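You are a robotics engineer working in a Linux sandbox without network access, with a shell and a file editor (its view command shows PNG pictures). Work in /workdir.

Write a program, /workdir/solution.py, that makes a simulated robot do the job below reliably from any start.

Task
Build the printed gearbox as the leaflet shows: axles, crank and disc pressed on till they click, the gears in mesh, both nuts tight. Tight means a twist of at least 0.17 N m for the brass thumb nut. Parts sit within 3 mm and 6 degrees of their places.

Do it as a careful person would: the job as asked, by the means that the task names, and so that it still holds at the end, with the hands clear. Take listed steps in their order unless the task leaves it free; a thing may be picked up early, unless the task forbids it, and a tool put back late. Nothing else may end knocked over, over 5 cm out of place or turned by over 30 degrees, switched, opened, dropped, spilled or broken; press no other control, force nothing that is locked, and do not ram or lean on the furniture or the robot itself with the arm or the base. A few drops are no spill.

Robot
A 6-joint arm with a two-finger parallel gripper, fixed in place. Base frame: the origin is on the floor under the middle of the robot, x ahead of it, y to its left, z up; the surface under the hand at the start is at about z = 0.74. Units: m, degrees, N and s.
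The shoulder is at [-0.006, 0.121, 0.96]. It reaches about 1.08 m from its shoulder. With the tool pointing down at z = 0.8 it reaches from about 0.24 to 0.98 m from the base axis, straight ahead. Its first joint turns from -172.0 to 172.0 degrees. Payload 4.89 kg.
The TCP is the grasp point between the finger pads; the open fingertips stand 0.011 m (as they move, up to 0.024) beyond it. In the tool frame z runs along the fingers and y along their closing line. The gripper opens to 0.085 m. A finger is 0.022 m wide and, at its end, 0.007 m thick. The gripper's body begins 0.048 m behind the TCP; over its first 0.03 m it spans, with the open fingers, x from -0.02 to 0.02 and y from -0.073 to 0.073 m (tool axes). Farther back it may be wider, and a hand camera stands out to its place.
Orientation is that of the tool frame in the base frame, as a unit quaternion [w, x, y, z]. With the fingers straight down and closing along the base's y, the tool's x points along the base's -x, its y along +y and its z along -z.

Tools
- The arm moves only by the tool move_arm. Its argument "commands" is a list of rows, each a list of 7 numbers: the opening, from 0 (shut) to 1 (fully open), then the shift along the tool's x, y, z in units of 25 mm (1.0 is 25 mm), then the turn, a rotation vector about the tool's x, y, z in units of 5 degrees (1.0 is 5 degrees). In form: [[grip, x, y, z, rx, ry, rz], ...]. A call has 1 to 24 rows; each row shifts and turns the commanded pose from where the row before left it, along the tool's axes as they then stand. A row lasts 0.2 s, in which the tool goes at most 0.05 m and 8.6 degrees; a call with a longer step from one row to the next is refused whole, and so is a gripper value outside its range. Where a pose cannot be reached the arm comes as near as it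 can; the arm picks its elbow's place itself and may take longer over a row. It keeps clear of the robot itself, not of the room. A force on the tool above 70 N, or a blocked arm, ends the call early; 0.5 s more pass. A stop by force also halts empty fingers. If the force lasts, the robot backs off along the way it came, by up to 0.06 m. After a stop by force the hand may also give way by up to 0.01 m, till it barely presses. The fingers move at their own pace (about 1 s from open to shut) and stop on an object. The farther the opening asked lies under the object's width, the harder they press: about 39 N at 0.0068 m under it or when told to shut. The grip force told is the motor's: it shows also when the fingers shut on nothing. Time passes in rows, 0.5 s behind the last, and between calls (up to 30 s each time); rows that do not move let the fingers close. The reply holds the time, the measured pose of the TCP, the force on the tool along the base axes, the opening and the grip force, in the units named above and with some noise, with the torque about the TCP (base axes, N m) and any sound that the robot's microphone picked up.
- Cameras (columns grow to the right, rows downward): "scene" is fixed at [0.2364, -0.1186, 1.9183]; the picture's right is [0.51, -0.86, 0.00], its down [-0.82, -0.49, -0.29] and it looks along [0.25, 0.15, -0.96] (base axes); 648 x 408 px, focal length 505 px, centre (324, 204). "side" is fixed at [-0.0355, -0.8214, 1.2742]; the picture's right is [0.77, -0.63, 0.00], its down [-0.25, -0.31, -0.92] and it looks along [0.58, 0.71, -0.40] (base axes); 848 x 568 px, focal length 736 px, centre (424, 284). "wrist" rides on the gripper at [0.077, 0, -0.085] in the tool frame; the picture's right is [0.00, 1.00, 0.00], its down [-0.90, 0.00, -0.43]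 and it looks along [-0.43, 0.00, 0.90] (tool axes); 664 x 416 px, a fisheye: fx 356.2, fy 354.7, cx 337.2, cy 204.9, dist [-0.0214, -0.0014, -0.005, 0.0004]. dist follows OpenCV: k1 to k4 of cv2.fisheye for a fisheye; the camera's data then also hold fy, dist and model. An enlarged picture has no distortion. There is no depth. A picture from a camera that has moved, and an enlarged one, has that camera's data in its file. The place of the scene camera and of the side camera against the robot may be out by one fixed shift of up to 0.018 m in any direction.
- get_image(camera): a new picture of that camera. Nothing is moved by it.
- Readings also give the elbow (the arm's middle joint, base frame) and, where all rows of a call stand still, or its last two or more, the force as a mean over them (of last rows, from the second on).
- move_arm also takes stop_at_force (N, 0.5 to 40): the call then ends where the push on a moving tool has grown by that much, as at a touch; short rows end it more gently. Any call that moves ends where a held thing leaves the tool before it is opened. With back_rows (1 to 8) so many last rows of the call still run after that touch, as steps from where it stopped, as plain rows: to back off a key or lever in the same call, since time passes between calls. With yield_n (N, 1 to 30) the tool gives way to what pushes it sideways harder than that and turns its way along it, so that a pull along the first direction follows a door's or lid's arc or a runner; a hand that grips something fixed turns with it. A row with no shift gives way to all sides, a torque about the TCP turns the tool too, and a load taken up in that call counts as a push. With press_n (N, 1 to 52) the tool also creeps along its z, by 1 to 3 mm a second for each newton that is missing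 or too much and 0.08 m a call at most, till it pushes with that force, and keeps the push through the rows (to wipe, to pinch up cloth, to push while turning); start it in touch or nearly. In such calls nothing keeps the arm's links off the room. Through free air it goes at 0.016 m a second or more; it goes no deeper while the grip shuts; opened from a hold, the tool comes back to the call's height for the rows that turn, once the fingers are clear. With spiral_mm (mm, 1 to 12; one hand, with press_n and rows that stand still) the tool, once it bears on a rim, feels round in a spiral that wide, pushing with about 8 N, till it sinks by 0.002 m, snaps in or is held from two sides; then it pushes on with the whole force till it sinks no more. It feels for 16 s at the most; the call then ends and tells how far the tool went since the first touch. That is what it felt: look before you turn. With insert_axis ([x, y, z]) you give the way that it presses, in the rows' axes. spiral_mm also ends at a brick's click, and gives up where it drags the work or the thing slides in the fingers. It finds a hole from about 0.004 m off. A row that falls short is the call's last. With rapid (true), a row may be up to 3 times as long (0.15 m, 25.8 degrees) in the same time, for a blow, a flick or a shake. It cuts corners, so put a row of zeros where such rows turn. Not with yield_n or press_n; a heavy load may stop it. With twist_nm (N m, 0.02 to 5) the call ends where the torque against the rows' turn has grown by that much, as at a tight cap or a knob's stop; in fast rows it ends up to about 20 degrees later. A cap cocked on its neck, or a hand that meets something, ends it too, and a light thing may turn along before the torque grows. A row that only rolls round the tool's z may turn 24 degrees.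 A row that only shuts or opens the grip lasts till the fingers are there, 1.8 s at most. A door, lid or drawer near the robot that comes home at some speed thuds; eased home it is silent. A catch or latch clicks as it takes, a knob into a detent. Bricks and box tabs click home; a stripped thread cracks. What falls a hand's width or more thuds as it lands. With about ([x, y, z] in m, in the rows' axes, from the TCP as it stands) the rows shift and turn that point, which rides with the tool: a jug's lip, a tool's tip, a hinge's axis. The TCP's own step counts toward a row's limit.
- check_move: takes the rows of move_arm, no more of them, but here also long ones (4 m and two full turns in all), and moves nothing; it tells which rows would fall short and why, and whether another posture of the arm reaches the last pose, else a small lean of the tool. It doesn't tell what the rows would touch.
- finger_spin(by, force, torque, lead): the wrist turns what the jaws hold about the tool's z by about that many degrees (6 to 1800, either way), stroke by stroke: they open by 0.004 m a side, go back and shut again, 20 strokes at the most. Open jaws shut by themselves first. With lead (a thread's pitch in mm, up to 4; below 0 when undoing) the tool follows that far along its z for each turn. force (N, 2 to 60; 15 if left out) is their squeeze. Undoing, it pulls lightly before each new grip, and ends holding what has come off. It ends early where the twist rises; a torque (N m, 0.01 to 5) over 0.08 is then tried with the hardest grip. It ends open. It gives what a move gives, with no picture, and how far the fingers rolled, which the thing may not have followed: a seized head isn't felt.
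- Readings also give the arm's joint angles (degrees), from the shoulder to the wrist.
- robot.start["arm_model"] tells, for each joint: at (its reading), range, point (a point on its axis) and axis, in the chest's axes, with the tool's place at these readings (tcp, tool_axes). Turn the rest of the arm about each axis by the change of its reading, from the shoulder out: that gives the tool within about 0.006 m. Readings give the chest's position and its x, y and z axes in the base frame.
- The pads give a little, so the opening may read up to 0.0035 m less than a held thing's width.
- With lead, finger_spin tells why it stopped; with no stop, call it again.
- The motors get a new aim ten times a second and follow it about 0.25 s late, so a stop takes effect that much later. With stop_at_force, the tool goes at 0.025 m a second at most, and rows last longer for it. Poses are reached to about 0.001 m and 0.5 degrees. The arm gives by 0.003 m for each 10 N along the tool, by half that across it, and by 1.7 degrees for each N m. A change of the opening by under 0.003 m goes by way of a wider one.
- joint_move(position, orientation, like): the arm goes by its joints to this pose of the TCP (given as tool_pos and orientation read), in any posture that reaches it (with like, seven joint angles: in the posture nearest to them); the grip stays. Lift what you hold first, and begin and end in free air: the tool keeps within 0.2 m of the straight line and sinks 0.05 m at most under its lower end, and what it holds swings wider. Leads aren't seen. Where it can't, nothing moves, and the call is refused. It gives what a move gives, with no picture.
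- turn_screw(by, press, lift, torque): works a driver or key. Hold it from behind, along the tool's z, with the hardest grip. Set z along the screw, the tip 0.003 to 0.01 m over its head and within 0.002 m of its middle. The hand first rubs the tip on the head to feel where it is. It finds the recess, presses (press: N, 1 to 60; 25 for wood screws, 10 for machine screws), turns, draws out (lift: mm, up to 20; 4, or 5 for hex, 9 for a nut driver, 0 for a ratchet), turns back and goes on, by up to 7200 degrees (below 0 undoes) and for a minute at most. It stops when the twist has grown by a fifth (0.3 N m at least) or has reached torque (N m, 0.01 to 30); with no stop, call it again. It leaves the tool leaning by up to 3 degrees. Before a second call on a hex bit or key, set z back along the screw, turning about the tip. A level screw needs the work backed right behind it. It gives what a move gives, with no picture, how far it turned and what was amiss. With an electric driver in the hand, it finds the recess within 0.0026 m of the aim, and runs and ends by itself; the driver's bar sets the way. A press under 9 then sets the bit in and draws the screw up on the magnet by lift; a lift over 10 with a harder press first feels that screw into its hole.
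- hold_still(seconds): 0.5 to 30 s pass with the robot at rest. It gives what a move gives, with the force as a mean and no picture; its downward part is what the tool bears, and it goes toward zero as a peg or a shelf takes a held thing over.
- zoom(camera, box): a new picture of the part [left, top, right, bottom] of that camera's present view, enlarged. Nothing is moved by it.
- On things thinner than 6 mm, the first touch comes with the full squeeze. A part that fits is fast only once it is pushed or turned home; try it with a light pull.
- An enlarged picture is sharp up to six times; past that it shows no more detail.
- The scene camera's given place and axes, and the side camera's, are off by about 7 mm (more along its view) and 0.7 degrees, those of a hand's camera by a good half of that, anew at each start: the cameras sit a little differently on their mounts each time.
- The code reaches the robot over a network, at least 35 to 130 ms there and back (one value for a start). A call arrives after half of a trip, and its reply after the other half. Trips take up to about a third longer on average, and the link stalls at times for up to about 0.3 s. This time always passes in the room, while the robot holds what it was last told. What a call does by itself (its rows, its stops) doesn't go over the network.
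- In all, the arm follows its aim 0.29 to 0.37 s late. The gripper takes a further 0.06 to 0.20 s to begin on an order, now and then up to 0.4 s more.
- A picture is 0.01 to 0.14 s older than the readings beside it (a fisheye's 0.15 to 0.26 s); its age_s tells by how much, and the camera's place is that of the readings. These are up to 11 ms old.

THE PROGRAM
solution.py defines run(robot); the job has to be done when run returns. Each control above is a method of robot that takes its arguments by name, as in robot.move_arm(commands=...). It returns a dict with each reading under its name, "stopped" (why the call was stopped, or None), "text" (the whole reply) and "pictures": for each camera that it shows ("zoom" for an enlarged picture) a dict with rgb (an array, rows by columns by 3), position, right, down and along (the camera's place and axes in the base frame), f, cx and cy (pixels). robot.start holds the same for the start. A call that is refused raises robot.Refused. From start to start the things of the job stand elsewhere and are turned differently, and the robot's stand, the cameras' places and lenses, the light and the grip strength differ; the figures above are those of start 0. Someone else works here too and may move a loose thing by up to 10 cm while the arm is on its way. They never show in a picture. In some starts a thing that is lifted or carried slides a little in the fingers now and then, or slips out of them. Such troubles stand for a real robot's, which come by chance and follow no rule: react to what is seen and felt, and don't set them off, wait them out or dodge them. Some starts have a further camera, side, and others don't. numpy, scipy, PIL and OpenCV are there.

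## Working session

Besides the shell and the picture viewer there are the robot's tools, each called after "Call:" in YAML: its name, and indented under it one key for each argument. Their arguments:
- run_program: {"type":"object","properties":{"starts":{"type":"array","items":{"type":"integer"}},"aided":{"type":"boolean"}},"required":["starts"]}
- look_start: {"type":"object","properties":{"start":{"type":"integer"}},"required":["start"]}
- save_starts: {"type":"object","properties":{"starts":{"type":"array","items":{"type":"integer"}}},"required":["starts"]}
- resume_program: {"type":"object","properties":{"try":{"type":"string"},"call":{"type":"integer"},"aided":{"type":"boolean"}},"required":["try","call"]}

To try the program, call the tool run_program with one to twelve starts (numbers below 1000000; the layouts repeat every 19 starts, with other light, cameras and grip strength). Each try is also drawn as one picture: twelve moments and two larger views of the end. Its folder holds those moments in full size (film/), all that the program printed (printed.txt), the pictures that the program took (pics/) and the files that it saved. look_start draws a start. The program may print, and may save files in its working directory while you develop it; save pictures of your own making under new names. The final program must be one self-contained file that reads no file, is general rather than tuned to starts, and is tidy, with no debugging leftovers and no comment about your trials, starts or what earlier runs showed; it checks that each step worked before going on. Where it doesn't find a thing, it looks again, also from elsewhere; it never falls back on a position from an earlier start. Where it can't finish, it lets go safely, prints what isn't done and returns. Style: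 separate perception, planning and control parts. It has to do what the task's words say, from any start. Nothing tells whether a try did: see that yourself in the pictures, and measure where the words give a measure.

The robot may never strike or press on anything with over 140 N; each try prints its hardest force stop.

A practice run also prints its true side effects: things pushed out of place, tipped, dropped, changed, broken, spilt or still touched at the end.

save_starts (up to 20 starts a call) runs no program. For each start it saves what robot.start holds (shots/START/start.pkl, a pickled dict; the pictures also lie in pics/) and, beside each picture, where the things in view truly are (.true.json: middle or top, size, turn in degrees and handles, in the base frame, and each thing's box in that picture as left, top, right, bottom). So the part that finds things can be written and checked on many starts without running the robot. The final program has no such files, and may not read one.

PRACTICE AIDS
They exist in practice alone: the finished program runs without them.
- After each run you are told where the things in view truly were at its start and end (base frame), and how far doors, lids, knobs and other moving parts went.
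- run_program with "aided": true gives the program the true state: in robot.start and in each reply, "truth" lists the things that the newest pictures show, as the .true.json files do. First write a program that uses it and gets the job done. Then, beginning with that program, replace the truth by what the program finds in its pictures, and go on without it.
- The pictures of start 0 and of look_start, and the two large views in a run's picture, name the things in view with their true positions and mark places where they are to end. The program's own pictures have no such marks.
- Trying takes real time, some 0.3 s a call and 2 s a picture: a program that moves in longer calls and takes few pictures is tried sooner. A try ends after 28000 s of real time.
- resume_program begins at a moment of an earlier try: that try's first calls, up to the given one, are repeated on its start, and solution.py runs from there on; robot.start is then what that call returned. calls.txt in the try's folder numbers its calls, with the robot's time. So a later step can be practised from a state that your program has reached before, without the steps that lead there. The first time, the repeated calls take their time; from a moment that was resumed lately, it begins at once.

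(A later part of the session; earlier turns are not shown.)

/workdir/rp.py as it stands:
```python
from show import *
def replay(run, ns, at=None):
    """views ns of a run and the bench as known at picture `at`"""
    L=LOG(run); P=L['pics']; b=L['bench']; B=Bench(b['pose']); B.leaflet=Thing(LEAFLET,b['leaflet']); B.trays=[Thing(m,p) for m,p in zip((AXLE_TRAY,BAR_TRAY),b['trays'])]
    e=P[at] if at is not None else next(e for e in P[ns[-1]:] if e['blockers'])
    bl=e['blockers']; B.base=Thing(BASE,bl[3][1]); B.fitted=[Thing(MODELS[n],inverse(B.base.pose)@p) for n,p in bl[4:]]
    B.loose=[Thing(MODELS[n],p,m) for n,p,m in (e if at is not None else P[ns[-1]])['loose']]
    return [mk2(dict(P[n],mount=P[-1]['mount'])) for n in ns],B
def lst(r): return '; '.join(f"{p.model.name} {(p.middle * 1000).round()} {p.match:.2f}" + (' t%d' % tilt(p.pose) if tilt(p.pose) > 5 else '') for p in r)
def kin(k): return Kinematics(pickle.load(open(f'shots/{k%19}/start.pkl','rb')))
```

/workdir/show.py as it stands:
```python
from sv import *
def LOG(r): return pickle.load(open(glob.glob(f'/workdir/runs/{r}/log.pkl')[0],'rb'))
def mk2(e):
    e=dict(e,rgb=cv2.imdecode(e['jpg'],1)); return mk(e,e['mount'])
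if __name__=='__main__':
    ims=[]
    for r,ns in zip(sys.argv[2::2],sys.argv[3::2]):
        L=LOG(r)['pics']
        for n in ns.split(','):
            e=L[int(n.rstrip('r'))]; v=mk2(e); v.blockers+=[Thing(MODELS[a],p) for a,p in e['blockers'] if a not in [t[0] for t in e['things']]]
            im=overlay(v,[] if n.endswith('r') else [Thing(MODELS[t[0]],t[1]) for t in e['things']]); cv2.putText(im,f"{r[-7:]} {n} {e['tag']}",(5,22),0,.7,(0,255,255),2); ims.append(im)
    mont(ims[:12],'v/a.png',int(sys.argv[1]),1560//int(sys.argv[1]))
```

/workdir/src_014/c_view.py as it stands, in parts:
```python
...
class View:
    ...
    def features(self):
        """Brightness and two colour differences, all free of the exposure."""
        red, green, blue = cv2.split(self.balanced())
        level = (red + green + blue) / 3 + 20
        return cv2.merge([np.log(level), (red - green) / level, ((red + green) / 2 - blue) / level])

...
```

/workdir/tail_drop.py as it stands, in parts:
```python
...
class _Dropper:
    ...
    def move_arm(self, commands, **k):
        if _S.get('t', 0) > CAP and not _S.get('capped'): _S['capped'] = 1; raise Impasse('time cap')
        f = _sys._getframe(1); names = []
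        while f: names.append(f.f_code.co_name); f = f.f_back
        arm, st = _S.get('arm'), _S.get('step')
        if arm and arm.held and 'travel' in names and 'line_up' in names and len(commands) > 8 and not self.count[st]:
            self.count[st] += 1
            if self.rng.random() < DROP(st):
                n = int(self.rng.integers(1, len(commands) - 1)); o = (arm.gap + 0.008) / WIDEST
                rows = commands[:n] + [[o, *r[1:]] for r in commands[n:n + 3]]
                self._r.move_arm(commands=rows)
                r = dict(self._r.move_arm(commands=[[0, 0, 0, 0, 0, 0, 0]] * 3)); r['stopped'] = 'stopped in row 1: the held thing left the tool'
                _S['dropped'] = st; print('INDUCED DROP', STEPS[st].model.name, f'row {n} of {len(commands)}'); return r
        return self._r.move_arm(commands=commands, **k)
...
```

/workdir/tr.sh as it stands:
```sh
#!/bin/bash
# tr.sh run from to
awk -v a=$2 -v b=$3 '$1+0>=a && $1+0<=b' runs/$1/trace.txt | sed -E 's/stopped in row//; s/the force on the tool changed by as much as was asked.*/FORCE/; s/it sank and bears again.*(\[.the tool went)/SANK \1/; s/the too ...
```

```bash
cd /workdir; for d in runs/016_*; do echo "== $d"; grep -E '!!' $d/trace.txt | grep -v 'slipped out' | sed -E 's/ at x = -?[0-9]+ mm//; s/INDUCED DROP/DROP/; s/ row.*//; s/!! //; s/\.[0-9] / /' | cut -c1-80 | tr -s ' ' | uniq -f1 -c | tr -s ' ' | tr '\n' '|'; echo; done
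```

```text
== runs/016_start0
 2 366 the long spacer: it is no longer where it was| 2 627 DROP pillar| 1 954 DROP medium spacer| 1 1102 DROP short spacer| 1 1278 DROP bridge bar| 2 1374 the bridge bar: it could not be lined up| 1 1468 DROP thumb nut| 11 1503 the thumb nut: the hand was stopped on its way| 1 1775 Stopped: the thumb nut could not be fitted| 1 1775 Not done: the thumb nut, the thumb nut at x = 104 mm, the crank at x = -58|
== runs/016_start1
 2 125 DROP axle| 1 430 DROP short spacer| 1 597 DROP medium spacer| 1 672 the long spacer: the hand was stopped on its way| 1 731 DROP long spacer| 1 812 DROP pinion| 1 902 the pinion: it is no longer where it was| 1 1043 DROP blue gear| 1 1235 Stopped: no blue gear was found| 1 1235 Not done: the blue gear, the green gear at x = 19 mm, the output gear at x|
== runs/016_start16
 1 457 DROP green gear| 1 542 DROP output gear| 2 614 DROP pillar| 1 787 DROP medium spacer| 1 941 DROP short spacer| 1 1014 DROP bridge bar| 2 1140 DROP thumb nut| 1 1355 DROP crank| 1 1641 DROP disc| 1 1951 Stopped: time cap| 1 1951 Not done: the disc|
== runs/016_start17
 2 113 DROP axle| 12 371 the axle: the fingers did not shut on it as they should| 1 838 Stopped: the axle could not be fitted| 1 838 Not done: the axle, the axle at x = 58 mm, the short spacer at x = -19 mm,|
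== runs/016_start18
 1 751 DROP bridge bar| 2 854 DROP thumb nut| 1 1348 Stopped: no thumb nut was found| 1 1348 Not done: the thumb nut, the crank at x = -58 mm, the disc at x = 58 mm|
== runs/016_start2
 2 253 the short spacer: it is no longer where it was| 1 467 DROP blue gear| 1 636 DROP green gear| 1 724 DROP output gear| 1 828 the output gear: the fingers met something| 1 971 DROP pillar| 2 1126 the pillar: it is no longer where it was| 1 1369 DROP pillar| 1 1841 the pillar: it is no longer where it was| 1 1908 Stopped: time cap| 1 1908 Not done: the pillar, the medium spacer at x = -19 mm, the short spacer at|
== runs/016_start3
 1 755 DROP bridge bar| 1 902 DROP thumb nut| 1 999 DROP crank| 2 1060 the crank: it is no longer where it was| 1 1615 Stopped: no crank was found| 1 1615 Not done: the crank, the disc at x = 58 mm|
== runs/016_start7
 2 263 the short spacer: it is no longer where it was| 12 485 the blue gear: there is no way to it| 1 837 Stopped: the blue gear could not be fitted| 1 837 Not done: the blue gear, the green gear at x = 19 mm, the output gear at x|
```

```bash
cd /workdir; for d in runs/016_*; do echo "$d slipped $(grep -c 'slipped out' $d/trace.txt) induced $(grep -c INDUCED $d/trace.txt)"; done; ./tr.sh 016_start0 1465 1545 230 | grep -v ' pic '
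```

```text
runs/016_start0 slipped 6 induced 6
runs/016_start1 slipped 7 induced 7
runs/016_start16 slipped 11 induced 11
runs/016_start17 slipped 2 induced 2
runs/016_start18 slipped 3 induced 3
runs/016_start2 slipped 5 induced 5
runs/016_start3 slipped 3 induced 3
runs/016_start7 slipped 1 induced 0
 1466.1 send<set_fingers [792.1 240.4 765.2] F [-0.2, -0.9, 0.0] Mz 0.02 gap 0.0245 38.7 
 1466.1 in hand thumb nut moved [ 0.5 -0.1 0. ] tilt 0.0 m 0.72 (was 0.71)
 1468.1 send<fetch [792.2 240.4 794.2] held@[458.6 108.1 7.3] F [-0.6, -0.3, 0.5] Mz -0.03 gap 0.0245 39.1 
 1468.1 !! INDUCED DROP thumb nut row 17 of 23
 1475.2 send<travel [306.3 -62.8 866.4] held@[-103.7 -1.7 79.5] F [0.0, 1.2, 0.0] Mz -0.03 gap 0.0 28.0 1: the held thing left the tool
 1475.2 !! the thumb nut at x = -104 mm: it slipped out of the fingers
 1476.8 send<set_fingers [306.3 -62.8 866.4] F [-0.7, 0.1, 0.4] Mz 0.03 gap 0.0101 0.1 
 1477.9 send<rise [306.3 -62.8 866.4] F [0.2, 0.8, -0.8] Mz 0.01 gap 0.0101 0.0 
 1480.1 send<set_fingers [306.3 -62.8 866.3] F [-0.5, 0.7, 0.2] Mz 0.0 gap 0.0852 0.1 
 1482.5 send<travel [298.6 -61.1 995.6] F [0.1, -0.9, 1.1] Mz -0.03 gap 0.0852 0.0 
 1486.1 send<travel [299.2 -70.3 994.7] F [-0.2, -0.4, -0.8] Mz -0.01 gap 0.0852 0.0 
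 1491.3 send<travel [304.2 -54.7 995.4] F [-0.4, 1.0, 0.7] Mz 0.0 gap 0.0852 0.0 
 1491.3 resting 1s 
 1491.3 stray 3s 
 1498.9 send<travel [362.7 -29.1 881.2] F [-0.7, -0.5, 0.4] Mz 0.0 gap 0.0852 0.2 
 1502.2 send<travel [277.2 -7.7 880. ] F [-0.2, 0.1, -0.3] Mz 0.03 gap 0.0852 0.0 ["out of reach, approached as far as the arm can: row 12 (row 12: the arm would meet the robot's body; short by 0.006 m and 6.0 degrees)"] 
 1503.4 send<travel [277.2 -7.7 880. ] F [0.5, 0.5, 0.2] Mz 0.01 gap 0.0852 0.1 ["out of reach, approached as far as the arm can: row 1 (row 1: the arm would meet the robot's body; short by 0.008 m and 7.0 degrees)"] 
 1503.4 !! the thumb nut at x = -104 mm: the hand was stopped on its way
 1504.6 send<rise [277.2 -7.7 880. ] F [0.1, 0.6, -1.1] Mz -0.04 gap 0.0852 0.1 
 1505.8 send<set_fingers [277.2 -7.7 880. ] F [-0.2, 0.1, 0.4] Mz -0.02 gap 0.0852 0.0 
 1508.6 send<travel [296.5 -61.3 996.5] F [0.3, 0.0, -0.3] Mz 0.02 gap 0.0852 0.1 
 1512.0 send<travel [300.7 -68. 995.7] F [0.1, 0.1, 0.0] Mz 0.04 gap 0.0852 0.1 
 1517.3 send<travel [305.5 -56.1 994.8] F [-0.7, 0.2, 0.2] Mz 0.0 gap 0.0852 0.1 
 1517.3 resting 1s 
 1517.3 stray 6s 
 1527.5 send<travel [361.9 -28.8 880.7] F [-0.4, 0.1, 0.3] Mz -0.01 gap 0.0852 0.0 
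 1530.8 send<travel [277.2 -6. 882. ] F [-0.1, 0.0, 0.0] Mz 0.01 gap 0.0852 0.0 ["out of reach, approached as far as the arm can: row 12 (row 12: the arm would meet the robot's body; short by 0.006 m and 5.0 degrees)"] 
 1532.0 send<travel [277.3 -6. 881.8] F [0.2, -0.5, 0.1] Mz 0.01 gap 0.0852 0.0 ["out of reach, approached as far as the arm can: row 1 (row 1: the arm would meet the robot's body; short by 0.008 m and 8.0 degrees)"] 
 1532.0 !! the thumb nut at x = -104 mm: the hand was stopped on its way
 1533.2 send<rise [277.3 -6. 881.8] F [0.1, 0.5, 0.0] Mz -0.01 gap 0.0852 0.0 
 1534.4 send<set_fingers [277.3 -6. 881.8] F [-0.2, -0.5, -0.3] Mz -0.02 gap 0.0852 0.0 
 1537.3 send<travel [300.2 -61.8 993.4] F [0.5, 0.3, 0.0] Mz 0.03 gap 0.0852 0.0 
 1538.9 send<travel [300.2 -61.8 993.4] F [0.0, -1.5, -0.2] Mz 0.01 gap 0.0852 0.1 
 1542.3 send<travel [301.2 -70.6 994.5] F [-0.3, -0.5, -0.1] Mz 0.0 gap 0.0852 0.1 
```

```bash
cd /workdir; ./tr.sh 016_start18 1050 1350 200 | grep -v -E 'send<' | head -50; ./tr.sh 016_start18 1050 1065 200 | grep 'send<'; echo; ./tr.sh 016_start3 995 1620 200 | grep -v -E 'send<| pic ' | head -70
```

```text
 1053.7 pic 157 grasp<fetch
 1053.7 in hand thumb nut moved [-0.1 0.2 -0. ] tilt 0.0 m 0.77 (was 0.75)
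 1055.7 !! INDUCED DROP thumb nut row 17 of 24
 1062.8 !! the thumb nut at x = 104 mm: it slipped out of the fingers
 1069.7 pic 158 scan<scan_around
 1073.3 pic 159 scan<scan_around
 1078.6 pic 160 scan<scan_around
 1078.6 resting 0s 
 1078.6 stray 0s 
 1082.3 pic 161 scan<scan_around
 1086.3 pic 162 scan<scan_around
 1090.4 pic 163 scan<scan_around
 1094.4 pic 164 scan<scan_around
 1094.4 resting 0s 
 1094.4 stray 0s 
 1100.1 pic 165 scan<survey
 1103.0 pic 166 scan<survey
 1105.6 pic 167 scan<survey
 1109.2 pic 168 scan<survey
 1111.6 pic 169 scan<survey
 1114.4 pic 170 scan<survey
 1118.5 pic 171 scan<survey
 1121.3 pic 172 scan<survey
 1123.9 pic 173 scan<survey
 1123.9 resting 9s thumb nut [ 568. -633. 752.] 0.45 t90; thumb nut [ 594. -621. 752.] 0.45 t90
 1136.7 pic 174 close_up<examine
 1136.7 fit thumb nut [ 563.2 -622.3 751.6] yaw -1.5 tilt 90.0 m 0.11
 1138.6 pic 175 close_up<examine
 1138.6 fit thumb nut [ 600.9 -606.2 751.6] yaw -180.3 tilt 90.0 m 0.08
 1138.6 stray 17s 
 1165.5 pic 176 scan<survey
 1168.3 pic 177 scan<survey
 1171.2 pic 178 scan<survey
 1174.6 pic 179 scan<survey
 1177.0 pic 180 scan<survey
 1179.9 pic 181 scan<survey
 1183.8 pic 182 scan<survey
 1186.6 pic 183 scan<survey
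 1190.4 pic 184 scan<survey
 1190.4 resting 9s thumb nut [ 438. -606. 752.] 0.51 t90; thumb nut [ 666. -600. 752.] 0.46 t90
 1203.7 pic 185 close_up<examine
 1203.7 fit thumb nut [ 443.3 -606.3 751.6] yaw -185.5 tilt 90.0 m 0.23
 1207.2 pic 186 close_up<examine
 1207.2 fit thumb nut [ 443. -605.5 751.6] yaw -256.7 tilt 90.0 m 0.20
 1212.7 pic 187 close_up<examine
 1212.7 fit thumb nut [ 448.2 -604.3 751.6] yaw -254.4 tilt 90.0 m 0.23
 1212.7 fit thumb nut [ 450. -604.2 751.6] yaw -256.5 tilt 90.0 m 0.23
 1212.7 anyhow 4s thumb nut [ 450. -604.2 751.6] yaw -256.5 tilt 90.0 m 0.23
 1220.9 pic 188 close_up<examine
 1220.9 fit thumb nut [ 668.9 -599.8 751.6] yaw 89.7 tilt 90.0 m 0.21
 1051.8 send<grasp [706.1 542.4 764.3] F [0.5, -0.2, 0.3] Mz 0.01 gap 0.0387 0.1 
 1053.7 send<set_fingers [706. 542.4 764.3] F [-0.1, -0.6, -0.1] Mz 0.01 gap 0.0245 43.7 
 1055.7 send<fetch [706.3 542.8 794.5] held@[-253.4 -457.8 8.2] F [-0.1, 0.3, -0.7] Mz -0.01 gap 0.0245 43.6 
 1062.8 send<travel [433.7 30.2 873. ] held@[104.9 -1. 86.7] F [0.9, -0.3, -0.5] Mz 0.0 gap 0.0 31.5 1: the held thing left the tool
 1064.3 send<set_fingers [433.7 30.2 873. ] F [0.5, -0.3, -0.5] Mz 0.01 gap 0.01 0.1 

 998.0 in hand crank moved [-0.1 0.6 -0. ] tilt 0.0 m 0.87 (was 0.84)
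 999.8 !! INDUCED DROP crank row 7 of 18
 1004.8 !! the crank at x = -58 mm: it slipped out of the fingers
 1020.8 resting 1s 
 1020.8 stray 7s crank [ 640. -117. 763.] 0.50 t34
 1040.5 fit crank [ 650.7 -101.1 739.1] yaw -117.4 tilt 0.0 m 0.23
 1040.5 anyhow 8s crank [ 632.1 -102.2 780. ] yaw 41.5 tilt 125.4 m 0.75
 1060.1 fit crank [ 650.8 -101.1 739.1] yaw -117.4 tilt 0.0 m 0.24
 1060.1 anyhow 8s crank [635. -99.3 778.9] yaw -104.7 tilt 139.0 m 0.35
 1060.1 !! the crank at x = -58 mm: it is no longer where it was
 1081.8 resting 1s 
 1081.8 stray 7s crank [ 648. -103. 768.] 0.76 t124
 1100.9 fit crank [ 650.8 -101.1 739.1] yaw -117.3 tilt 0.0 m 0.23
 1100.9 anyhow 8s crank [634.8 -98.9 778.9] yaw -103.0 tilt 137.9 m 0.36
 1126.6 resting 2s 
 1126.6 stray 9s 
 1166.7 resting 2s 
 1166.7 stray 9s crank [ 646. -101. 767.] 0.60 t140
 1191.0 fit crank [ 639.7 -119. 739.1] yaw 65.2 tilt 0.0 m 0.25
 1191.0 anyhow 8s crank [ 645.4 -110. 748.1] yaw 64.8 tilt 25.1 m 0.34
 1230.0 resting 3s 
 1230.0 stray 8s crank [ 648. -103. 769.] 0.78 t125
 1253.8 fit crank [646.7 -99.3 739.1] yaw -108.5 tilt 0.0 m 0.24
 1253.8 anyhow 8s crank [ 644.7 -110. 747.5] yaw 65.6 tilt 22.5 m 0.35
 1292.4 resting 2s 
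 1292.4 stray 8s crank [ 636. -113. 765.] 0.51 t40
 1313.4 fit crank [ 650.9 -101.3 739.1] yaw -118.1 tilt 0.0 m 0.24
 1313.4 anyhow 8s crank [ 631.9 -102.1 780.1] yaw 41.4 tilt 125.3 m 0.69
 1333.2 fit crank [ 650.8 -101.2 739.1] yaw -117.1 tilt 0.0 m 0.24
 1333.2 anyhow 7s crank [ 646. -110.3 748.5] yaw 64.1 tilt 26.8 m 0.33
 1333.2 !! the crank at x = -58 mm: it is no longer where it was
 1354.5 resting 1s 
 1354.5 stray 8s crank [ 648. -103. 768.] 0.78 t124
 1374.8 fit crank [ 650.7 -101. 739.1] yaw -117.7 tilt 0.0 m 0.26
 1374.8 anyhow 9s crank [ 644.7 -109.9 747.6] yaw 65.7 tilt 23.0 m 0.37
 1402.0 resting 4s 
 1402.0 stray 16s 
 1455.8 resting 2s 
 1455.8 stray 10s crank [ 648. -103. 769.] 0.81 t123
 1479.4 fit crank [ 650.5 -100.8 739.1] yaw -117.4 tilt 0.0 m 0.26
 1479.4 anyhow 8s crank [ 650.5 -100.8 739.1] yaw -117.4 tilt 0.0 m 0.26
 1517.3 resting 2s 
 1517.3 stray 9s crank [ 648. -103. 769.] 0.77 t124
 1541.8 fit crank [ 639.9 -118.9 739.1] yaw 65.3 tilt 0.0 m 0.25
 1541.8 anyhow 8s crank [ 644.5 -109.6 747.5] yaw 66.1 tilt 23.0 m 0.35
 1580.2 resting 2s 
 1580.2 stray 7s crank [648. -98. 772.] 0.51 t134
 1601.0 fit crank [ 650.9 -101.4 739.1] yaw -118.1 tilt 0.0 m 0.21
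 1601.0 anyhow 8s crank [ 635.6 -100. 779.4] yaw -105.1 tilt 141.6 m 0.32
 1615.4 !! Stopped: no crank was found
 1615.4 !! Not done: the crank at x = -58 mm, the disc at x = 58 mm
```

```bash
cd /workdir; ./tr.sh 016_start2 965 1910 170 | grep -v -E 'send<| pic |in hand| base ' | head -90
```

```text
 965.7 refit pillar [814.7 110.9 738.6] yaw 0.0 tilt 0.0 m 0.90 moved [-0.1 -0.1 0. ]
 971.3 !! INDUCED DROP pillar row 7 of 17
 976.2 !! the pillar at x = -104 mm: it slipped out of the fingers
 982.7 TRUTH [602. 114. 749.] t90 y80.0; [650. 564. 763.] t0 y176.0
 991.3 resting 5s pillar [602. 114. 748.] 0.77 t90
 1000.7 fit pillar [624.8 109.9 747.6] yaw -190.3 tilt 90.0 m 0.81
 1004.7 fit pillar [624.9 110.2 747.6] yaw -190.2 tilt 90.0 m 0.88
 1008.9 fit pillar [625. 110.4 747.6] yaw -190.3 tilt 90.0 m 0.80
 1012.9 fit pillar [625. 110.3 747.6] yaw -190.4 tilt 90.0 m 0.84
 1012.9 grip 17s None
 1035.5 fit pillar [651. 564.1 738.6] yaw 0.0 tilt 0.0 m 0.93
 1035.5 grip 0s pitch 0 yaw 30 held [ 0. 0. 53.9] w 0.018 o 0.032 direct True cost 0.0
 1040.2 refit pillar [651. 564.2 738.6] yaw 0.0 tilt 0.0 m 0.88 moved [-0. 0.1 0. ]
 1044.1 TRUTH [602. 114. 749.] t90 y80.0; [651. 563. 763.] t0 y176.0
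 1051.7 TRUTH [602. 114. 749.] t90 y80.0; [436. 62. 863.] t0 y145.0
 1068.8 TRUTH [602. 114. 749.] t90 y80.0; [438. 63. 785.] t0 y145.0
 1068.8 on pin pillar [-0. 0.2 0. ] yaw 0.0 m 0.67
 1068.8 ===== 12 the pillar at x = 104 mm
 1071.9 fit pillar [625. 110. 747.6] yaw -190.3 tilt 90.0 m 0.83
 1076.0 fit pillar [625. 110. 747.6] yaw -190.4 tilt 90.0 m 0.85
 1076.0 grip 18s None
 1076.0 dragging 22s (10, array([0.0424, 0.0424, 0. ]))
 1126.5 fit pillar [641.3 168.1 747.6] yaw -107.4 tilt 90.0 m 0.00
 1126.5 !! the pillar at x = 104 mm: it is no longer where it was
 1141.7 resting 4s pillar [607. 118. 748.] 0.88 t90
 1150.2 fit pillar [630.6 113.5 747.6] yaw -190.4 tilt 90.0 m 0.83
 1154.3 fit pillar [630.6 113.5 747.6] yaw -190.4 tilt 90.0 m 0.85
 1158.5 fit pillar [630.5 113.5 747.6] yaw -190.5 tilt 90.0 m 0.81
 1162.6 fit pillar [630.5 113.4 747.6] yaw -190.5 tilt 90.0 m 0.80
 1162.6 grip 20s None
 1162.6 dragging 23s (0, array([0.052, 0.03 , 0. ]))
 1213.0 fit pillar [659.3 166.6 747.6] yaw -117.0 tilt 90.0 m 0.00
 1213.0 !! the pillar at x = 104 mm: it is no longer where it was
 1226.5 resting 4s pillar [616. 121. 748.] 0.87 t90
 1235.1 fit pillar [638.8 116.8 747.6] yaw -190.6 tilt 90.0 m 0.82
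 1239.1 fit pillar [638.9 116.9 747.6] yaw -190.6 tilt 90.0 m 0.85
 1243.3 fit pillar [638.9 116.9 747.6] yaw -190.6 tilt 90.0 m 0.82
 1247.3 fit pillar [638.9 117. 747.6] yaw -190.5 tilt 90.0 m 0.83
 1247.3 grip 22s None
 1247.3 dragging 21s (0, array([0.015, 0.026, 0. ]))
 1295.9 fit pillar [603.3 135.4 747.6] yaw -1.1 tilt 90.0 m 0.35
 1300.3 fit pillar [604.4 135.2 747.6] yaw -2.7 tilt 90.0 m 0.36
 1307.5 fit pillar [650.2 132.3 747.6] yaw -184.0 tilt 90.0 m 0.44
 1307.5 fit pillar [627.9 130.9 738.6] yaw 0.0 tilt 0.0 m 0.21
 1307.5 anyhow 4s pillar [627.9 130.9 738.6] yaw 0.0 tilt 0.0 m 0.21
 1307.5 grip 13s pitch 45 yaw -4 held [22.9 0. 46.8] w 0.018 o 0.032 direct False cost 10.5
 1331.2 refit pillar [603.7 135.8 747.6] yaw -10.5 tilt 90.0 m 0.91 moved [-0.6 0.3 0. ]
 1358.6 fit pillar [623.8 150.8 738.6] yaw 0.0 tilt 0.0 m 0.86
 1358.6 grip 0s pitch 0 yaw 0 held [ 0. 0. 53.9] w 0.018 o 0.032 direct True cost 0.0
 1364.0 refit pillar [623.9 150.8 738.6] yaw 0.0 tilt 0.0 m 0.83 moved [0.1 0. 0. ]
 1369.7 !! INDUCED DROP pillar row 6 of 11
 1374.5 !! the pillar at x = 104 mm: it slipped out of the fingers
 1381.0 TRUTH [647. 59. 785.] t180 y-130.0; [438. 63. 785.] t0 y145.0
 1389.5 resting 22s pillar [646. 59. 784.] 0.66; pillar [588. 87. 770.] 0.48 t90; pillar [588. 33. 770.] 0.45 t90; pillar [636. 32. 770.] 0.42 t90
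 1419.1 fit pillar [602. 83. 769.6] yaw -181.1 tilt 90.0 m 0.42
 1422.4 fit pillar [554.1 83.8 769.6] yaw -1.0 tilt 90.0 m 0.34
 1427.6 fit pillar [556.4 79.4 769.6] yaw 7.3 tilt 90.0 m 0.24
 1427.6 fit pillar [593.7 82.7 760.6] yaw 0.0 tilt 0.0 m 0.11
 1427.6 anyhow 4s pillar [601.1 85.1 743.3] yaw -207.9 tilt 24.7 m 0.21
 1435.7 fit pillar [598.7 36.2 769.6] yaw -181.0 tilt 90.0 m 0.49
 1439.3 fit pillar [621.5 30.4 769.6] yaw -181.0 tilt 90.0 m 0.34
 1445.0 fit pillar [608.1 30.7 769.6] yaw -181.0 tilt 90.0 m 0.31
 1445.0 fit pillar [573.4 37.2 760.6] yaw 0.0 tilt 0.0 m 0.20
 1445.0 anyhow 4s pillar [573.4 37.2 760.6] yaw 0.0 tilt 0.0 m 0.20
 1453.2 fit pillar [652.5 35.1 769.6] yaw -181.1 tilt 90.0 m 0.07
 1453.2 stray 14s pillar [872. 51. 776.] 0.45 t39
 1475.9 fit pillar [885.2 54.2 738.6] yaw 0.0 tilt 0.0 m 0.06
 1475.9 anyhow 4s pillar [886.5 53.6 743.5] yaw -169.0 tilt 18.8 m 0.15
 1495.6 resting 35s 
 1495.6 stray 24s pillar [646. 59. 784.] 0.69; pillar [880. 48. 817.] 0.44 t42
 1539.4 fit pillar [882.1 54.2 738.6] yaw 0.0 tilt 0.0 m 0.08
 1539.4 anyhow 5s pillar [891.3 54.6 787.9] yaw -4.4 tilt 28.1 m 0.26
 1572.8 resting 8s pillar [646. 59. 784.] 0.81
 1572.8 stray 20s pillar [881. 114. 765.] 0.53 t81; pillar [855. 214. 841.] 0.47 t50
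 1615.5 fit pillar [875.7 90.1 747.6] yaw 72.4 tilt 90.0 m 0.05
 1615.5 anyhow 4s pillar [880.3 89.8 757.3] yaw -100.5 tilt 75.8 m 0.35
 1631.5 fit pillar [889.9 191.3 738.6] yaw 0.0 tilt 0.0 m 0.10
 1631.5 anyhow 4s pillar [890.7 208.4 760.4] yaw -136.9 tilt 26.6 m 0.32
 1663.8 resting 46s pillar [646. 59. 784.] 0.56; pillar [579. 31. 770.] 0.52 t90; pillar [637. 78. 770.] 0.41 t90
 1698.0 fit pillar [606.2 35.6 769.6] yaw -181.1 tilt 90.0 m 0.53
 1702.0 fit pillar [565.1 30.8 769.6] yaw -1.6 tilt 90.0 m 0.31
 1708.1 fit pillar [595.4 35.9 769.6] yaw -181.0 tilt 90.0 m 0.30
 1708.1 fit pillar [587.3 36.1 760.6] yaw 0.0 tilt 0.0 m 0.16
 1708.1 anyhow 7s pillar [587.1 35.3 738.8] yaw -65.2 tilt 2.1 m 0.25
 1719.3 fit pillar [606.3 82.6 769.6] yaw -1.1 tilt 90.0 m 0.14
 1719.3 stray 29s pillar [885. 268. 779.] 0.55 t83; pillar [642. 78. 770.] 0.51 t90
 1764.0 fit pillar [880.9 230.1 747.6] yaw 83.9 tilt 90.0 m 0.11
 1764.0 anyhow 7s pillar [883.7 239.6 769.5] yaw -99.8 tilt 79.4 m 0.58
 1781.2 fit pillar [880.9 230.3 747.6] yaw 81.8 tilt 90.0 m 0.08
 1781.2 anyhow 7s pillar [890.4 281.7 758.9] yaw 86.7 tilt 62.1 m 0.45
```

```bash
cd /workdir; ./tr.sh 016_start16 1350 1960 170 | grep -v -E 'send<| pic | base ' | head -70
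```

```text
 1353.9 in hand crank moved [-0.4 -0.2 0. ] tilt 0.0 m 0.85 (was 0.83)
 1355.7 !! INDUCED DROP crank row 8 of 16
 1360.9 !! the crank at x = -58 mm: it slipped out of the fingers
 1376.8 resting 1s crank [455. -76. 759.] 0.46
 1381.0 fit crank [425.3 -62.9 739.1] yaw -23.5 tilt 0.0 m 0.31
 1384.8 fit crank [426. -63.3 739.1] yaw -23.4 tilt 0.0 m 0.30
 1390.8 fit crank [428.4 -66.7 739.1] yaw -18.8 tilt 0.0 m 0.33
 1390.8 fit crank [429.6 -65.1 739.1] yaw -22.7 tilt 0.0 m 0.30
 1390.8 anyhow 8s crank [424. -63.9 767.8] yaw -199.7 tilt 159.8 m 0.68
 1414.6 fit crank [428.3 -67.3 739.1] yaw -16.2 tilt 0.0 m 0.35
 1414.6 anyhow 9s crank [424.1 -64.2 768.1] yaw -199.8 tilt 160.1 m 0.65
 1414.6 grip 37s pitch 0 yaw -21 held [ 2.9 0. 17.1] w 0.026 o 0.040 direct False cost 36.9
 1459.1 refit crank [424.3 -63.8 768.1] yaw -200.1 tilt 160.1 m 0.66 moved [0.2 0.4 0. ]
 1462.5 in hand crank moved [0.6 0.2 0. ] tilt 160.1 m 0.78 (was 0.66)
 1473.2 in hand crank moved [ 0. -0.1 0.1] tilt 109.9 m 0.78 (was 0.78)
 1476.7 in hand crank moved [-0. -0. 0.] tilt 110.0 m 0.76 (was 0.78)
 1491.8 fit crank [581.4 89.6 739.1] yaw -52.2 tilt 0.0 m 0.20
 1495.4 fit crank [580.4 90.2 739.1] yaw -55.3 tilt 0.0 m 0.28
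 1501.1 fit crank [599.7 64.3 739.1] yaw -231.5 tilt 0.0 m 0.28
 1501.1 fit crank [581.1 89.3 739.1] yaw -55.7 tilt 0.0 m 0.26
 1501.1 anyhow 7s crank [601.8 62.1 768.1] yaw -51.3 tilt 160.5 m 0.68
 1501.1 grip 31s pitch 40 yaw -50 held [-7.3 0. 12.7] w 0.026 o 0.040 direct False cost 25.7
 1544.3 refit crank [601.6 62.3 768.1] yaw -51.6 tilt 160.5 m 0.58 moved [-0.2 0.2 0. ]
 1548.5 in hand crank SLID moved [-1.2 0.3 1. ] tilt 160.5 m 0.63 (was 0.58)
 1556.4 in hand crank SLID moved [ 0. -0.4 0.8] tilt 59.9 m 0.65 (was 0.63)
 1561.2 in hand crank moved [ 0. -0.2 -0.1] tilt 59.9 m 0.58 (was 0.65)
 1575.0 fit crank [627.5 33.4 739.1] yaw -241.0 tilt 0.0 m 0.45
 1578.8 fit crank [627.8 33.3 739.1] yaw -241.5 tilt 0.0 m 0.44
 1584.8 fit crank [627.6 33.4 739.1] yaw -240.9 tilt 0.0 m 0.44
 1584.8 fit crank [627.5 33.7 739.1] yaw -61.2 tilt 0.0 m 0.73
 1584.8 anyhow 10s crank [627.5 33.7 739.1] yaw -61.2 tilt 0.0 m 0.73
 1584.8 grip 0s pitch 0 yaw -61 held [ 0. 0. 25.6] w 0.026 o 0.040 direct True cost 0.1
 1600.8 refit crank [627.7 33.7 739.1] yaw -61.2 tilt 0.0 m 0.80 moved [ 0.1 -0. 0. ]
 1605.4 in hand crank moved [-0.3 0.5 -0. ] tilt 0.0 m 0.86 (was 0.80)
 1611.0 in hand crank moved [-0. 0.1 -0.1] tilt 0.0 m 0.76 (was 0.86)
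 1624.7 on pin crank [-0.1 0.1 0.2] yaw -0.1 m 0.62
 1624.7 ===== 19 the disc at x = 58 mm
 1629.7 fit disc [ 421.9 -208.6 739.1] yaw 0.0 tilt 0.0 m 0.94
 1629.7 grip 1s pitch 0 yaw -45 held [ 0. 0. 32.4] w 0.052 o 0.066 direct True cost 0.0
 1634.8 refit disc [ 422. -208.5 739.1] yaw 0.0 tilt 0.0 m 0.91 moved [0.1 0.2 0. ]
 1639.1 in hand disc moved [ 0.4 0. -0. ] tilt 0.0 m 0.76 (was 0.91)
 1641.0 !! INDUCED DROP disc row 12 of 14
 1647.0 !! the disc at x = 58 mm: it slipped out of the fingers
 1663.0 resting 3s 
 1663.0 stray 20s 
 1703.8 resting 5s 
 1703.8 stray 22s 
 1759.5 resting 2s 
 1759.5 stray 29s disc [ 808. -137. 784.] 0.47 t117
 1798.9 fit disc [ 834.3 -137.5 748.9] yaw -161.7 tilt 49.0 m 0.00
 1798.9 anyhow 6s disc [ 820.8 -144.3 768.9] yaw -205.0 tilt 100.7 m 0.11
 1835.6 resting 7s 
 1835.6 stray 30s disc [512. -37. 845.] 0.50 t178; disc [ 811. -138. 782.] 0.47 t115
 1878.2 fit disc [515.3 -21.2 785.1] yaw 0.0 tilt 180.0 m 0.06
 1878.2 anyhow 10s disc [512.3 -37.2 856.5] yaw -234.5 tilt 179.7 m 0.52
 1900.0 fit disc [515.5 -21.2 785.1] yaw 0.0 tilt 180.0 m 0.06
 1900.0 anyhow 14s disc [512.3 -37.1 856.9] yaw -235.9 tilt 179.9 m 0.52
 1900.0 grip 608s pitch 50 yaw -11 held [-15. -0. 0.4] w 0.052 o 0.066 direct False cost 28.6
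 1951.3 !! Stopped: time cap
 1951.3 !! Not done: the disc at x = 58 mm
```

```bash
cd /workdir; grep -E '!!|pic .*(scan|close_up)|TRUTH|resting|stray| fit axle|anyhow' runs/016_start1/trace.txt | awk '$1>120 && $1<400' | cut -c1-170 | tr -s ' '; echo; grep -E '!!|pic |resting|stray| fit axle' runs/014_start9/trace.txt | awk '$1>320 && $1<420' | cut -c1-140 | tr -s ' ' | head -30
```

```text
 125.3 !! INDUCED DROP axle row 8 of 15
 130.9 !! the axle at x = -58 mm: it slipped out of the fingers
 139.4 TRUTH [766. 545. 781.] t0 y-90.0; [766. 485. 781.] t0 y-90.0; [766. 425. 781.] t0 y-90.0
 139.4 pic 22 scan<scan_around
 144.3 pic 23 scan<scan_around
 149.4 pic 24 scan<scan_around
 149.4 resting 1s axle [574. 284. 743.] 0.87 t90
 154.4 pic 25 close_up<examine
 154.4 fit axle [587.2 250.6 743.3] yaw -246.8 tilt 90.0 m 0.79
 158.7 pic 26 close_up<examine
 158.7 fit axle [559.8 315.1 743.3] yaw -66.9 tilt 90.0 m 0.57
 165.8 pic 27 close_up<examine
 165.8 fit axle [559.7 315.2 743.3] yaw -65.0 tilt 90.0 m 0.57
 165.8 fit axle [559.7 315.2 743.3] yaw -64.9 tilt 90.0 m 0.58
 165.8 anyhow 4s axle [560.1 315.3 741.6] yaw -67.1 tilt 89.5 m 0.70
 174.1 pic 28 close_up<examine
 174.1 fit axle [765.6 424.6 745.3] yaw 0.0 tilt 0.0 m 0.80
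 183.2 TRUTH [766. 545. 781.] t0 y-90.0; [766. 485. 781.] t0 y-90.0; [766. 426. 781.] t1 y-90.0
 189.2 TRUTH [766. 546. 781.] t0 y-90.0; [766. 486. 781.] t0 y-90.0; [529. 184. 877.] t0 y-119.0
 191.4 TRUTH [766. 546. 781.] t0 y-90.0; [766. 486. 781.] t0 y-90.0; [528. 185. 809.] t0 y-119.0
 207.8 TRUTH [766. 546. 781.] t0 y-90.0; [766. 486. 781.] t0 y-90.0; [528. 184. 783.] t0 y-119.0
 213.1 pic 35 close_up<examine
 213.1 fit axle [765.2 484.6 745.3] yaw 0.0 tilt 0.0 m 0.78
 253.4 pic 42 close_up<examine
 253.4 fit axle [765.6 544.7 745.3] yaw 0.0 tilt 0.0 m 0.89
 290.9 pic 49 close_up<examine
 295.0 pic 50 close_up<examine
 301.7 pic 51 close_up<examine
 301.7 fit axle [559.9 315.1 743.3] yaw -66.9 tilt 90.0 m 0.54
 301.7 anyhow 4s axle [587.8 251.2 741.8] yaw -66.6 tilt 90.0 m 0.63
 328.0 !! INDUCED DROP axle row 20 of 24
 335.3 !! the axle at x = 58 mm: it slipped out of the fingers
 342.9 TRUTH [603. 165. 783.] t0 y-134.0; [565. 174. 783.] t0 y-134.0; [528. 184. 783.] t0 y-119.0
 342.9 pic 55 scan<scan_around
 346.2 pic 56 scan<scan_around
 351.4 pic 57 scan<scan_around
 351.4 resting 10s axle [583. 173. 765.] 0.75 t90; axle [860. 34. 743.] 0.55 t90; axle [865. 292. 743.] 0.53 t90; axle [478. 197. 765.] 0.45 t90; axle [863. 201. 743.] 
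 364.6 pic 58 close_up<examine
 364.6 fit axle [609.2 196.6 765.3] yaw -138.7 tilt 90.0 m 0.84
 368.2 pic 59 close_up<examine
 368.2 fit axle [608.7 196.1 765.3] yaw -138.8 tilt 90.0 m 0.85
 372.0 pic 60 close_up<examine
 372.0 fit axle [609.4 196.5 765.3] yaw -138.7 tilt 90.0 m 0.82
 375.6 pic 61 close_up<examine
 375.6 fit axle [556.2 150. 765.3] yaw 41.2 tilt 90.0 m 0.81

 324.1 pic 48 sight<line_up
 326.4 !! the axle at x = 58 mm: the axle slipped out of the fingers
 332.9 pic 49 scan<scan_around
 336.3 pic 50 scan<scan_around
 341.5 pic 51 scan<scan_around
 373.9 pic 52 close_up<examine
 373.9 fit axle [ 484.5 -293.5 744.7] yaw 0.0 tilt 0.0 m 0.07
 376.1 pic 53 scan<scan_around
 379.4 pic 54 scan<scan_around
 384.6 pic 55 scan<scan_around
 406.8 pic 56 close_up<examine
 406.8 fit axle [487.1 -73.5 738.7] yaw 0.0 tilt 0.0 m 0.06
 408.9 pic 57 scan<scan_around
 412.2 pic 58 scan<scan_around
 417.4 pic 59 scan<scan_around
 417.4 !! the axle at x = 58 mm: there is no way to look at the axle
```

```bash
cd /workdir; cat > t51.py <<'EOF'
from rp import *
ims=[]
for r,n in (('016_start1',22),('016_start1',56),('016_start17',23),('016_start17',41),('014_start9',49),('014_start9',51)):
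    v=mk2(LOG(r)['pics'][n]); level=v.features[...,0]
    w=round(v.focal[0]/30)|1
    k=cv2.getStructuringElement(cv2.MORPH_ELLIPSE,(w,w))
    top=cv2.morphologyEx(level,cv2.MORPH_TOPHAT,k); blk=cv2.morphologyEx(level,cv2.MORPH_BLACKHAT,k)
    im=v.rgb.copy(); ims.append(np.ascontiguousarray(im[...,::-1]))
    m=np.zeros_like(im); m[...,1]=np.clip(top*500,0,255); m[...,2]=np.clip(blk*500,0,255); ims.append(m)
cv2.imwrite('v/a.png',np.vstack([np.hstack([cv2.resize(i,(500,313),interpolation=cv2.INTER_AREA) for i in ims[k:k+4]]) for k in (0,4,8)]))
EOF
python t51.py
```

```text
(no output)
```

View /workdir/v/a.png

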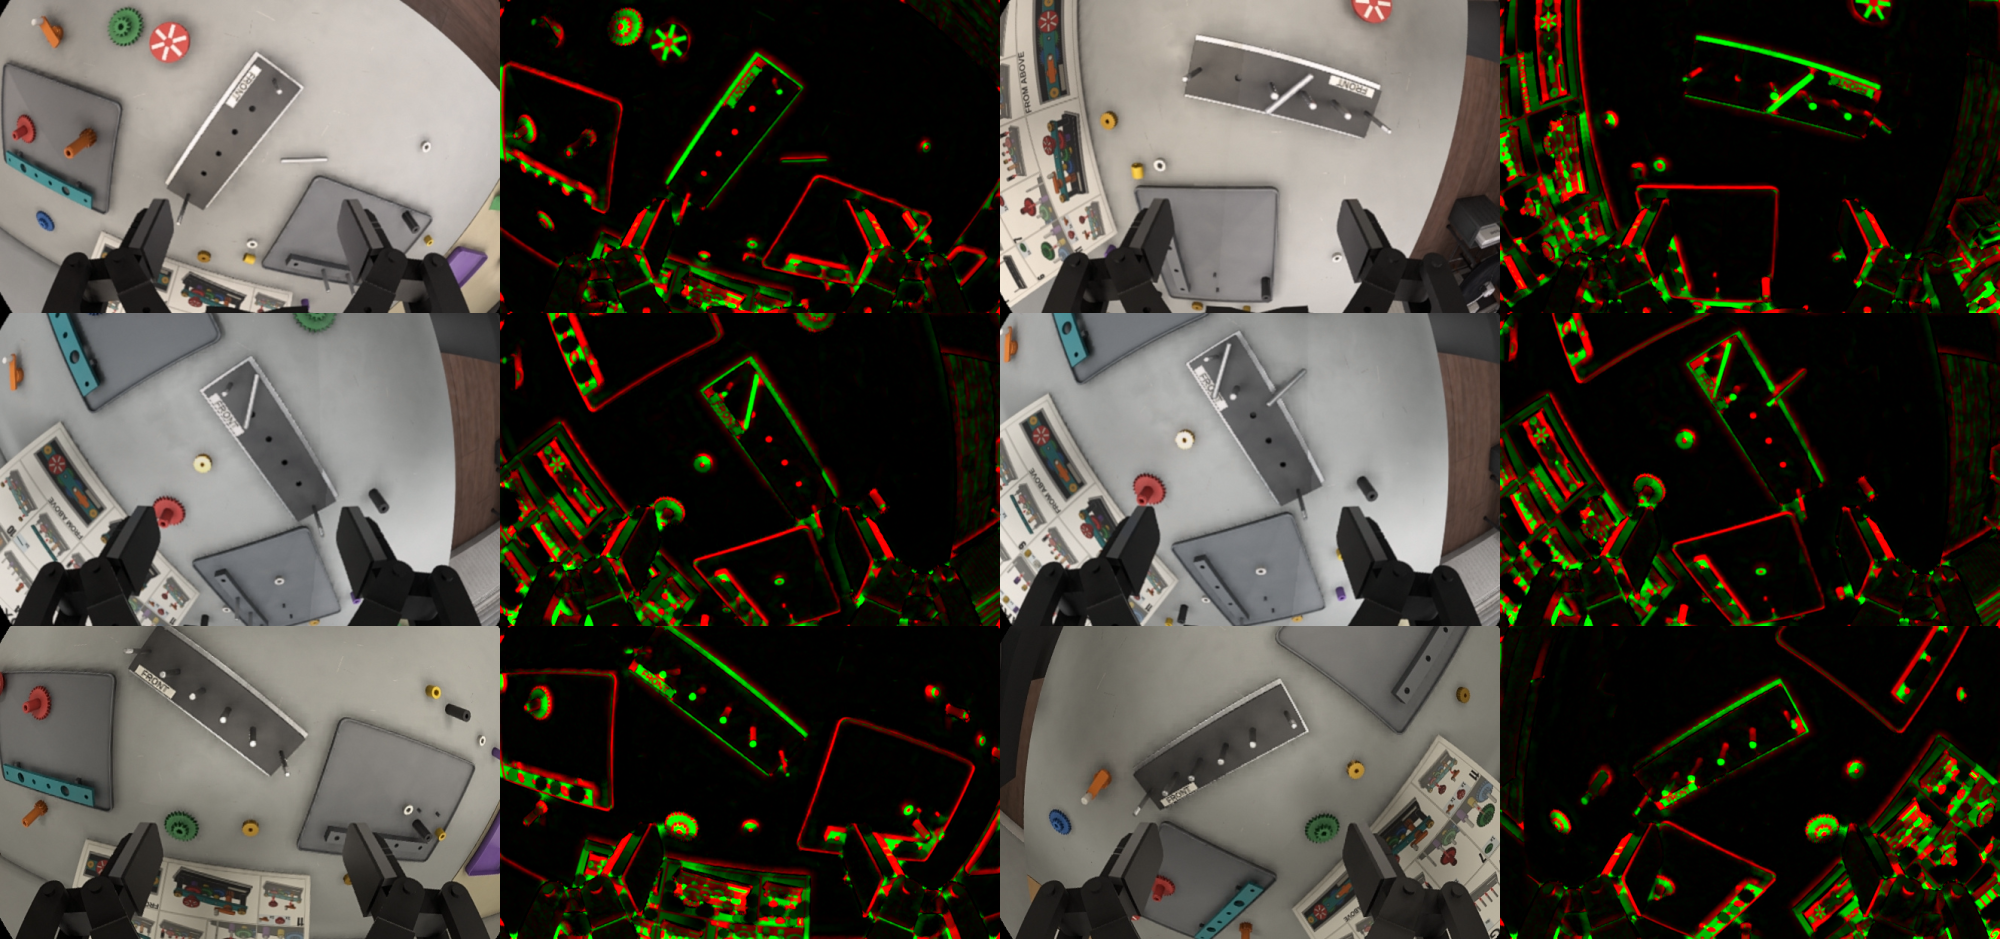

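```bash
cd /workdir; grep -n -E '!!' runs/016_start7/trace.txt | head -4; t=$(grep 'slipped' runs/016_start7/trace.txt | awk '{print int($1)}'); ./tr.sh 016_start7 $((t-14)) $((t+45)) 220 | grep -v ' pic '
```

```text
141:  202.3 !! the axle at x = 19 mm: it slipped out of the fingers
200:  263.4 !! the short spacer at x = -19 mm: it is no longer where it was
206:  269.8 !! the short spacer at x = -19 mm: it is no longer where it was
361:  485.5 !! the blue gear at x = -19 mm: there is no way to it
 188.4 send<travel [666.6 434.3 847.1] F [-0.3, 1.1, -0.2] Mz 0.01 gap 0.0225 0.0 
 188.4 refit axle [666.4 434.6 745.1] yaw 0.0 tilt 0.0 m 0.77 moved [ 0.2 -0.3 0. ]
 190.9 send<grasp [667.1 433.2 815.4] F [-0.7, 0.2, 0.1] Mz -0.02 gap 0.0225 0.0 
 192.5 send<set_fingers [667. 433.6 815.5] F [-0.1, 2.4, 0.5] Mz 0.0 gap 0.0075 23.9 
 192.5 in hand axle moved [-0.4 -0.1 0. ] tilt 0.0 m 0.65 (was 0.77)
 194.4 send<fetch [666.5 433.2 844.7] held@[-339.4 89.9 13.3] F [-0.9, -0.7, -0.3] Mz -0.05 gap 0.0075 23.6 
 200.1 send<travel [564. 77.2 912.1] held@[20.1 -0.2 80.7] F [-0.5, 0.1, -0.5] Mz 0.01 gap 0.0075 23.9 
 200.1 in hand axle moved [ 0. 0. -0.] tilt 0.2 m 0.64 (was 0.65)
 200.1 base True base [564.1 97.3 739.1] yaw -92.3 tilt 0.0 m 0.84
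 202.3 send<sink [563.6 79.3 841.5] held@[18.3 -0.3 10.1] F [-0.6, 0.1, 1.9] Mz 0.02 gap 0.0002 14.1 ['heard: snap'] 
 202.3 !! the axle at x = 19 mm: it slipped out of the fingers
 203.7 send<set_fingers [563.4 79.6 840.5] F [-0.4, 0.8, -1.0] Mz 0.0 gap 0.0099 0.1 
 205.0 send<rise [563.7 78.6 864. ] F [0.2, -0.1, -0.1] Mz 0.01 gap 0.0099 0.0 
 207.1 send<set_fingers [563.7 78.6 864. ] F [-0.4, -0.4, -0.5] Mz 0.01 gap 0.085 0.0 
 207.1 base True base [564.1 96.9 739.1] yaw -92.3 tilt 0.0 m 0.86
 207.1 on pin axle [0. 0. 1.3] yaw 0.0 m 0.78
 207.1 base True base [564.1 97. 739.1] yaw -92.3 tilt 0.0 m 0.86
 207.1 on pin axle [0. 0.1 1.3] yaw 0.0 m 0.77
 207.1 ===== 3 the axle at x = 58 mm
 212.6 send<travel [669.5 499.1 885. ] F [0.2, 0.3, 0.6] Mz 0.02 gap 0.085 0.1 
 214.1 send<travel [669.5 499.1 885. ] F [0.3, -0.3, 0.1] Mz 0.03 gap 0.085 0.1 
 214.1 fit axle [666.2 494.6 745.1] yaw 0.0 tilt 0.0 m 0.72
 214.1 grip 0s pitch 0 yaw 30 held [ 0. 0. 69.] w 0.008 o 0.022 direct True cost 0.0
 216.6 send<set_fingers [669.5 499.1 885. ] F [0.6, -0.6, 0.1] Mz -0.02 gap 0.0217 0.1 
 218.8 send<travel [667.2 494.5 846.9] F [0.1, 0.5, -0.4] Mz 0.0 gap 0.0217 0.0 
 218.8 refit axle [666. 494.6 745.1] yaw 0.0 tilt 0.0 m 0.80 moved [-0.2 -0. 0. ]
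 221.4 send<grasp [668.9 493.9 813.8] F [-0.7, 0.3, -0.2] Mz 0.01 gap 0.0217 0.1 
 222.9 send<set_fingers [668.8 494.2 813.9] F [-0.1, 0.8, 0.1] Mz -0.01 gap 0.0078 24.3 
 222.9 in hand axle SLID moved [-0.9 0.2 -0. ] tilt 0.0 m 0.67 (was 0.80)
 224.9 send<fetch [668.2 493.7 844.1] held@[-399.4 87.4 14.3] F [-0.2, -0.2, -1.5] Mz 0.04 gap 0.0078 23.9 
 230.6 send<travel [561. 37.6 908.4] held@[57.8 -0.9 78.6] F [0.2, 1.0, -0.5] Mz -0.01 gap 0.0078 23.2 
 230.6 in hand axle moved [0. 0. 0.] tilt 0.0 m 0.75 (was 0.67)
 230.6 base True base [563.9 97.1 739.1] yaw -92.3 tilt 0.0 m 0.93
 232.8 send<sink [560.7 38.3 841. ] held@[57.2 -1. 11.1] F [0.1, -0.3, 0.2] Mz -0.01 gap 0.0078 23.5 
 232.8 in hand axle moved [ 0. -0. 0.] tilt 0.0 m 0.66 (was 0.75)
 232.8 base True base [564. 97. 739.1] yaw -92.2 tilt 0.0 m 0.93
 234.5 send<sink [561.2 37.2 837.8] held@[58.7 -0.2 7.9] F [0.4, 0.8, -1.1] Mz -0.03 gap 0.0078 24.1 
 236.0 send<sink [560.7 38.3 833.5] held@[57.7 -0.8 3.6] F [0.3, -0.6, -0.8] Mz 0.0 gap 0.0078 24.1 
 237.3 send<sink [561.4 37.1 836.3] held@[58.8 -0. 6.4] F [1.0, -0.1, -0.3] Mz -0.03 gap 0.0078 23.3 
 238.7 send<sink [560.8 38.4 833. ] held@[57.1 -1. 3.1] F [0.0, 0.6, 1.2] Mz -0.01 gap 0.0078 23.7 
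 240.0 send<sink [561.2 37.2 836. ] held@[58.4 -0.6 6.1] F [0.1, 0.3, 0.4] Mz 0.01 gap 0.0078 23.3 
 241.3 send<sink [561.5 37.1 833.8] held@[58.4 -0.3 3.9] F [-0.4, 0.4, -0.5] Mz -0.01 gap 0.0078 23.8 
 244.1 send<lower [561.3 37. 816.2] held@[ 58.8 -0.2 -13.7] F [0.3, -2.1, -0.8] Mz -0.03 gap 0.0078 23.7 ['heard: snap'] 10: FORCE
 245.7 send<fasten [561.4 36.9 816.1] held@[ 58.7 -0.1 -13.8] F [-2.5, -0.3, 10.5] Mz 0.03 gap 0.0078 24.0 
 246.8 send<fasten [561.5 37. 816.1] held@[ 58.9 -0.1 -13.8] F [-3.1, -2.3, 3.5] Mz 0.05 gap 0.0078 23.7 
```

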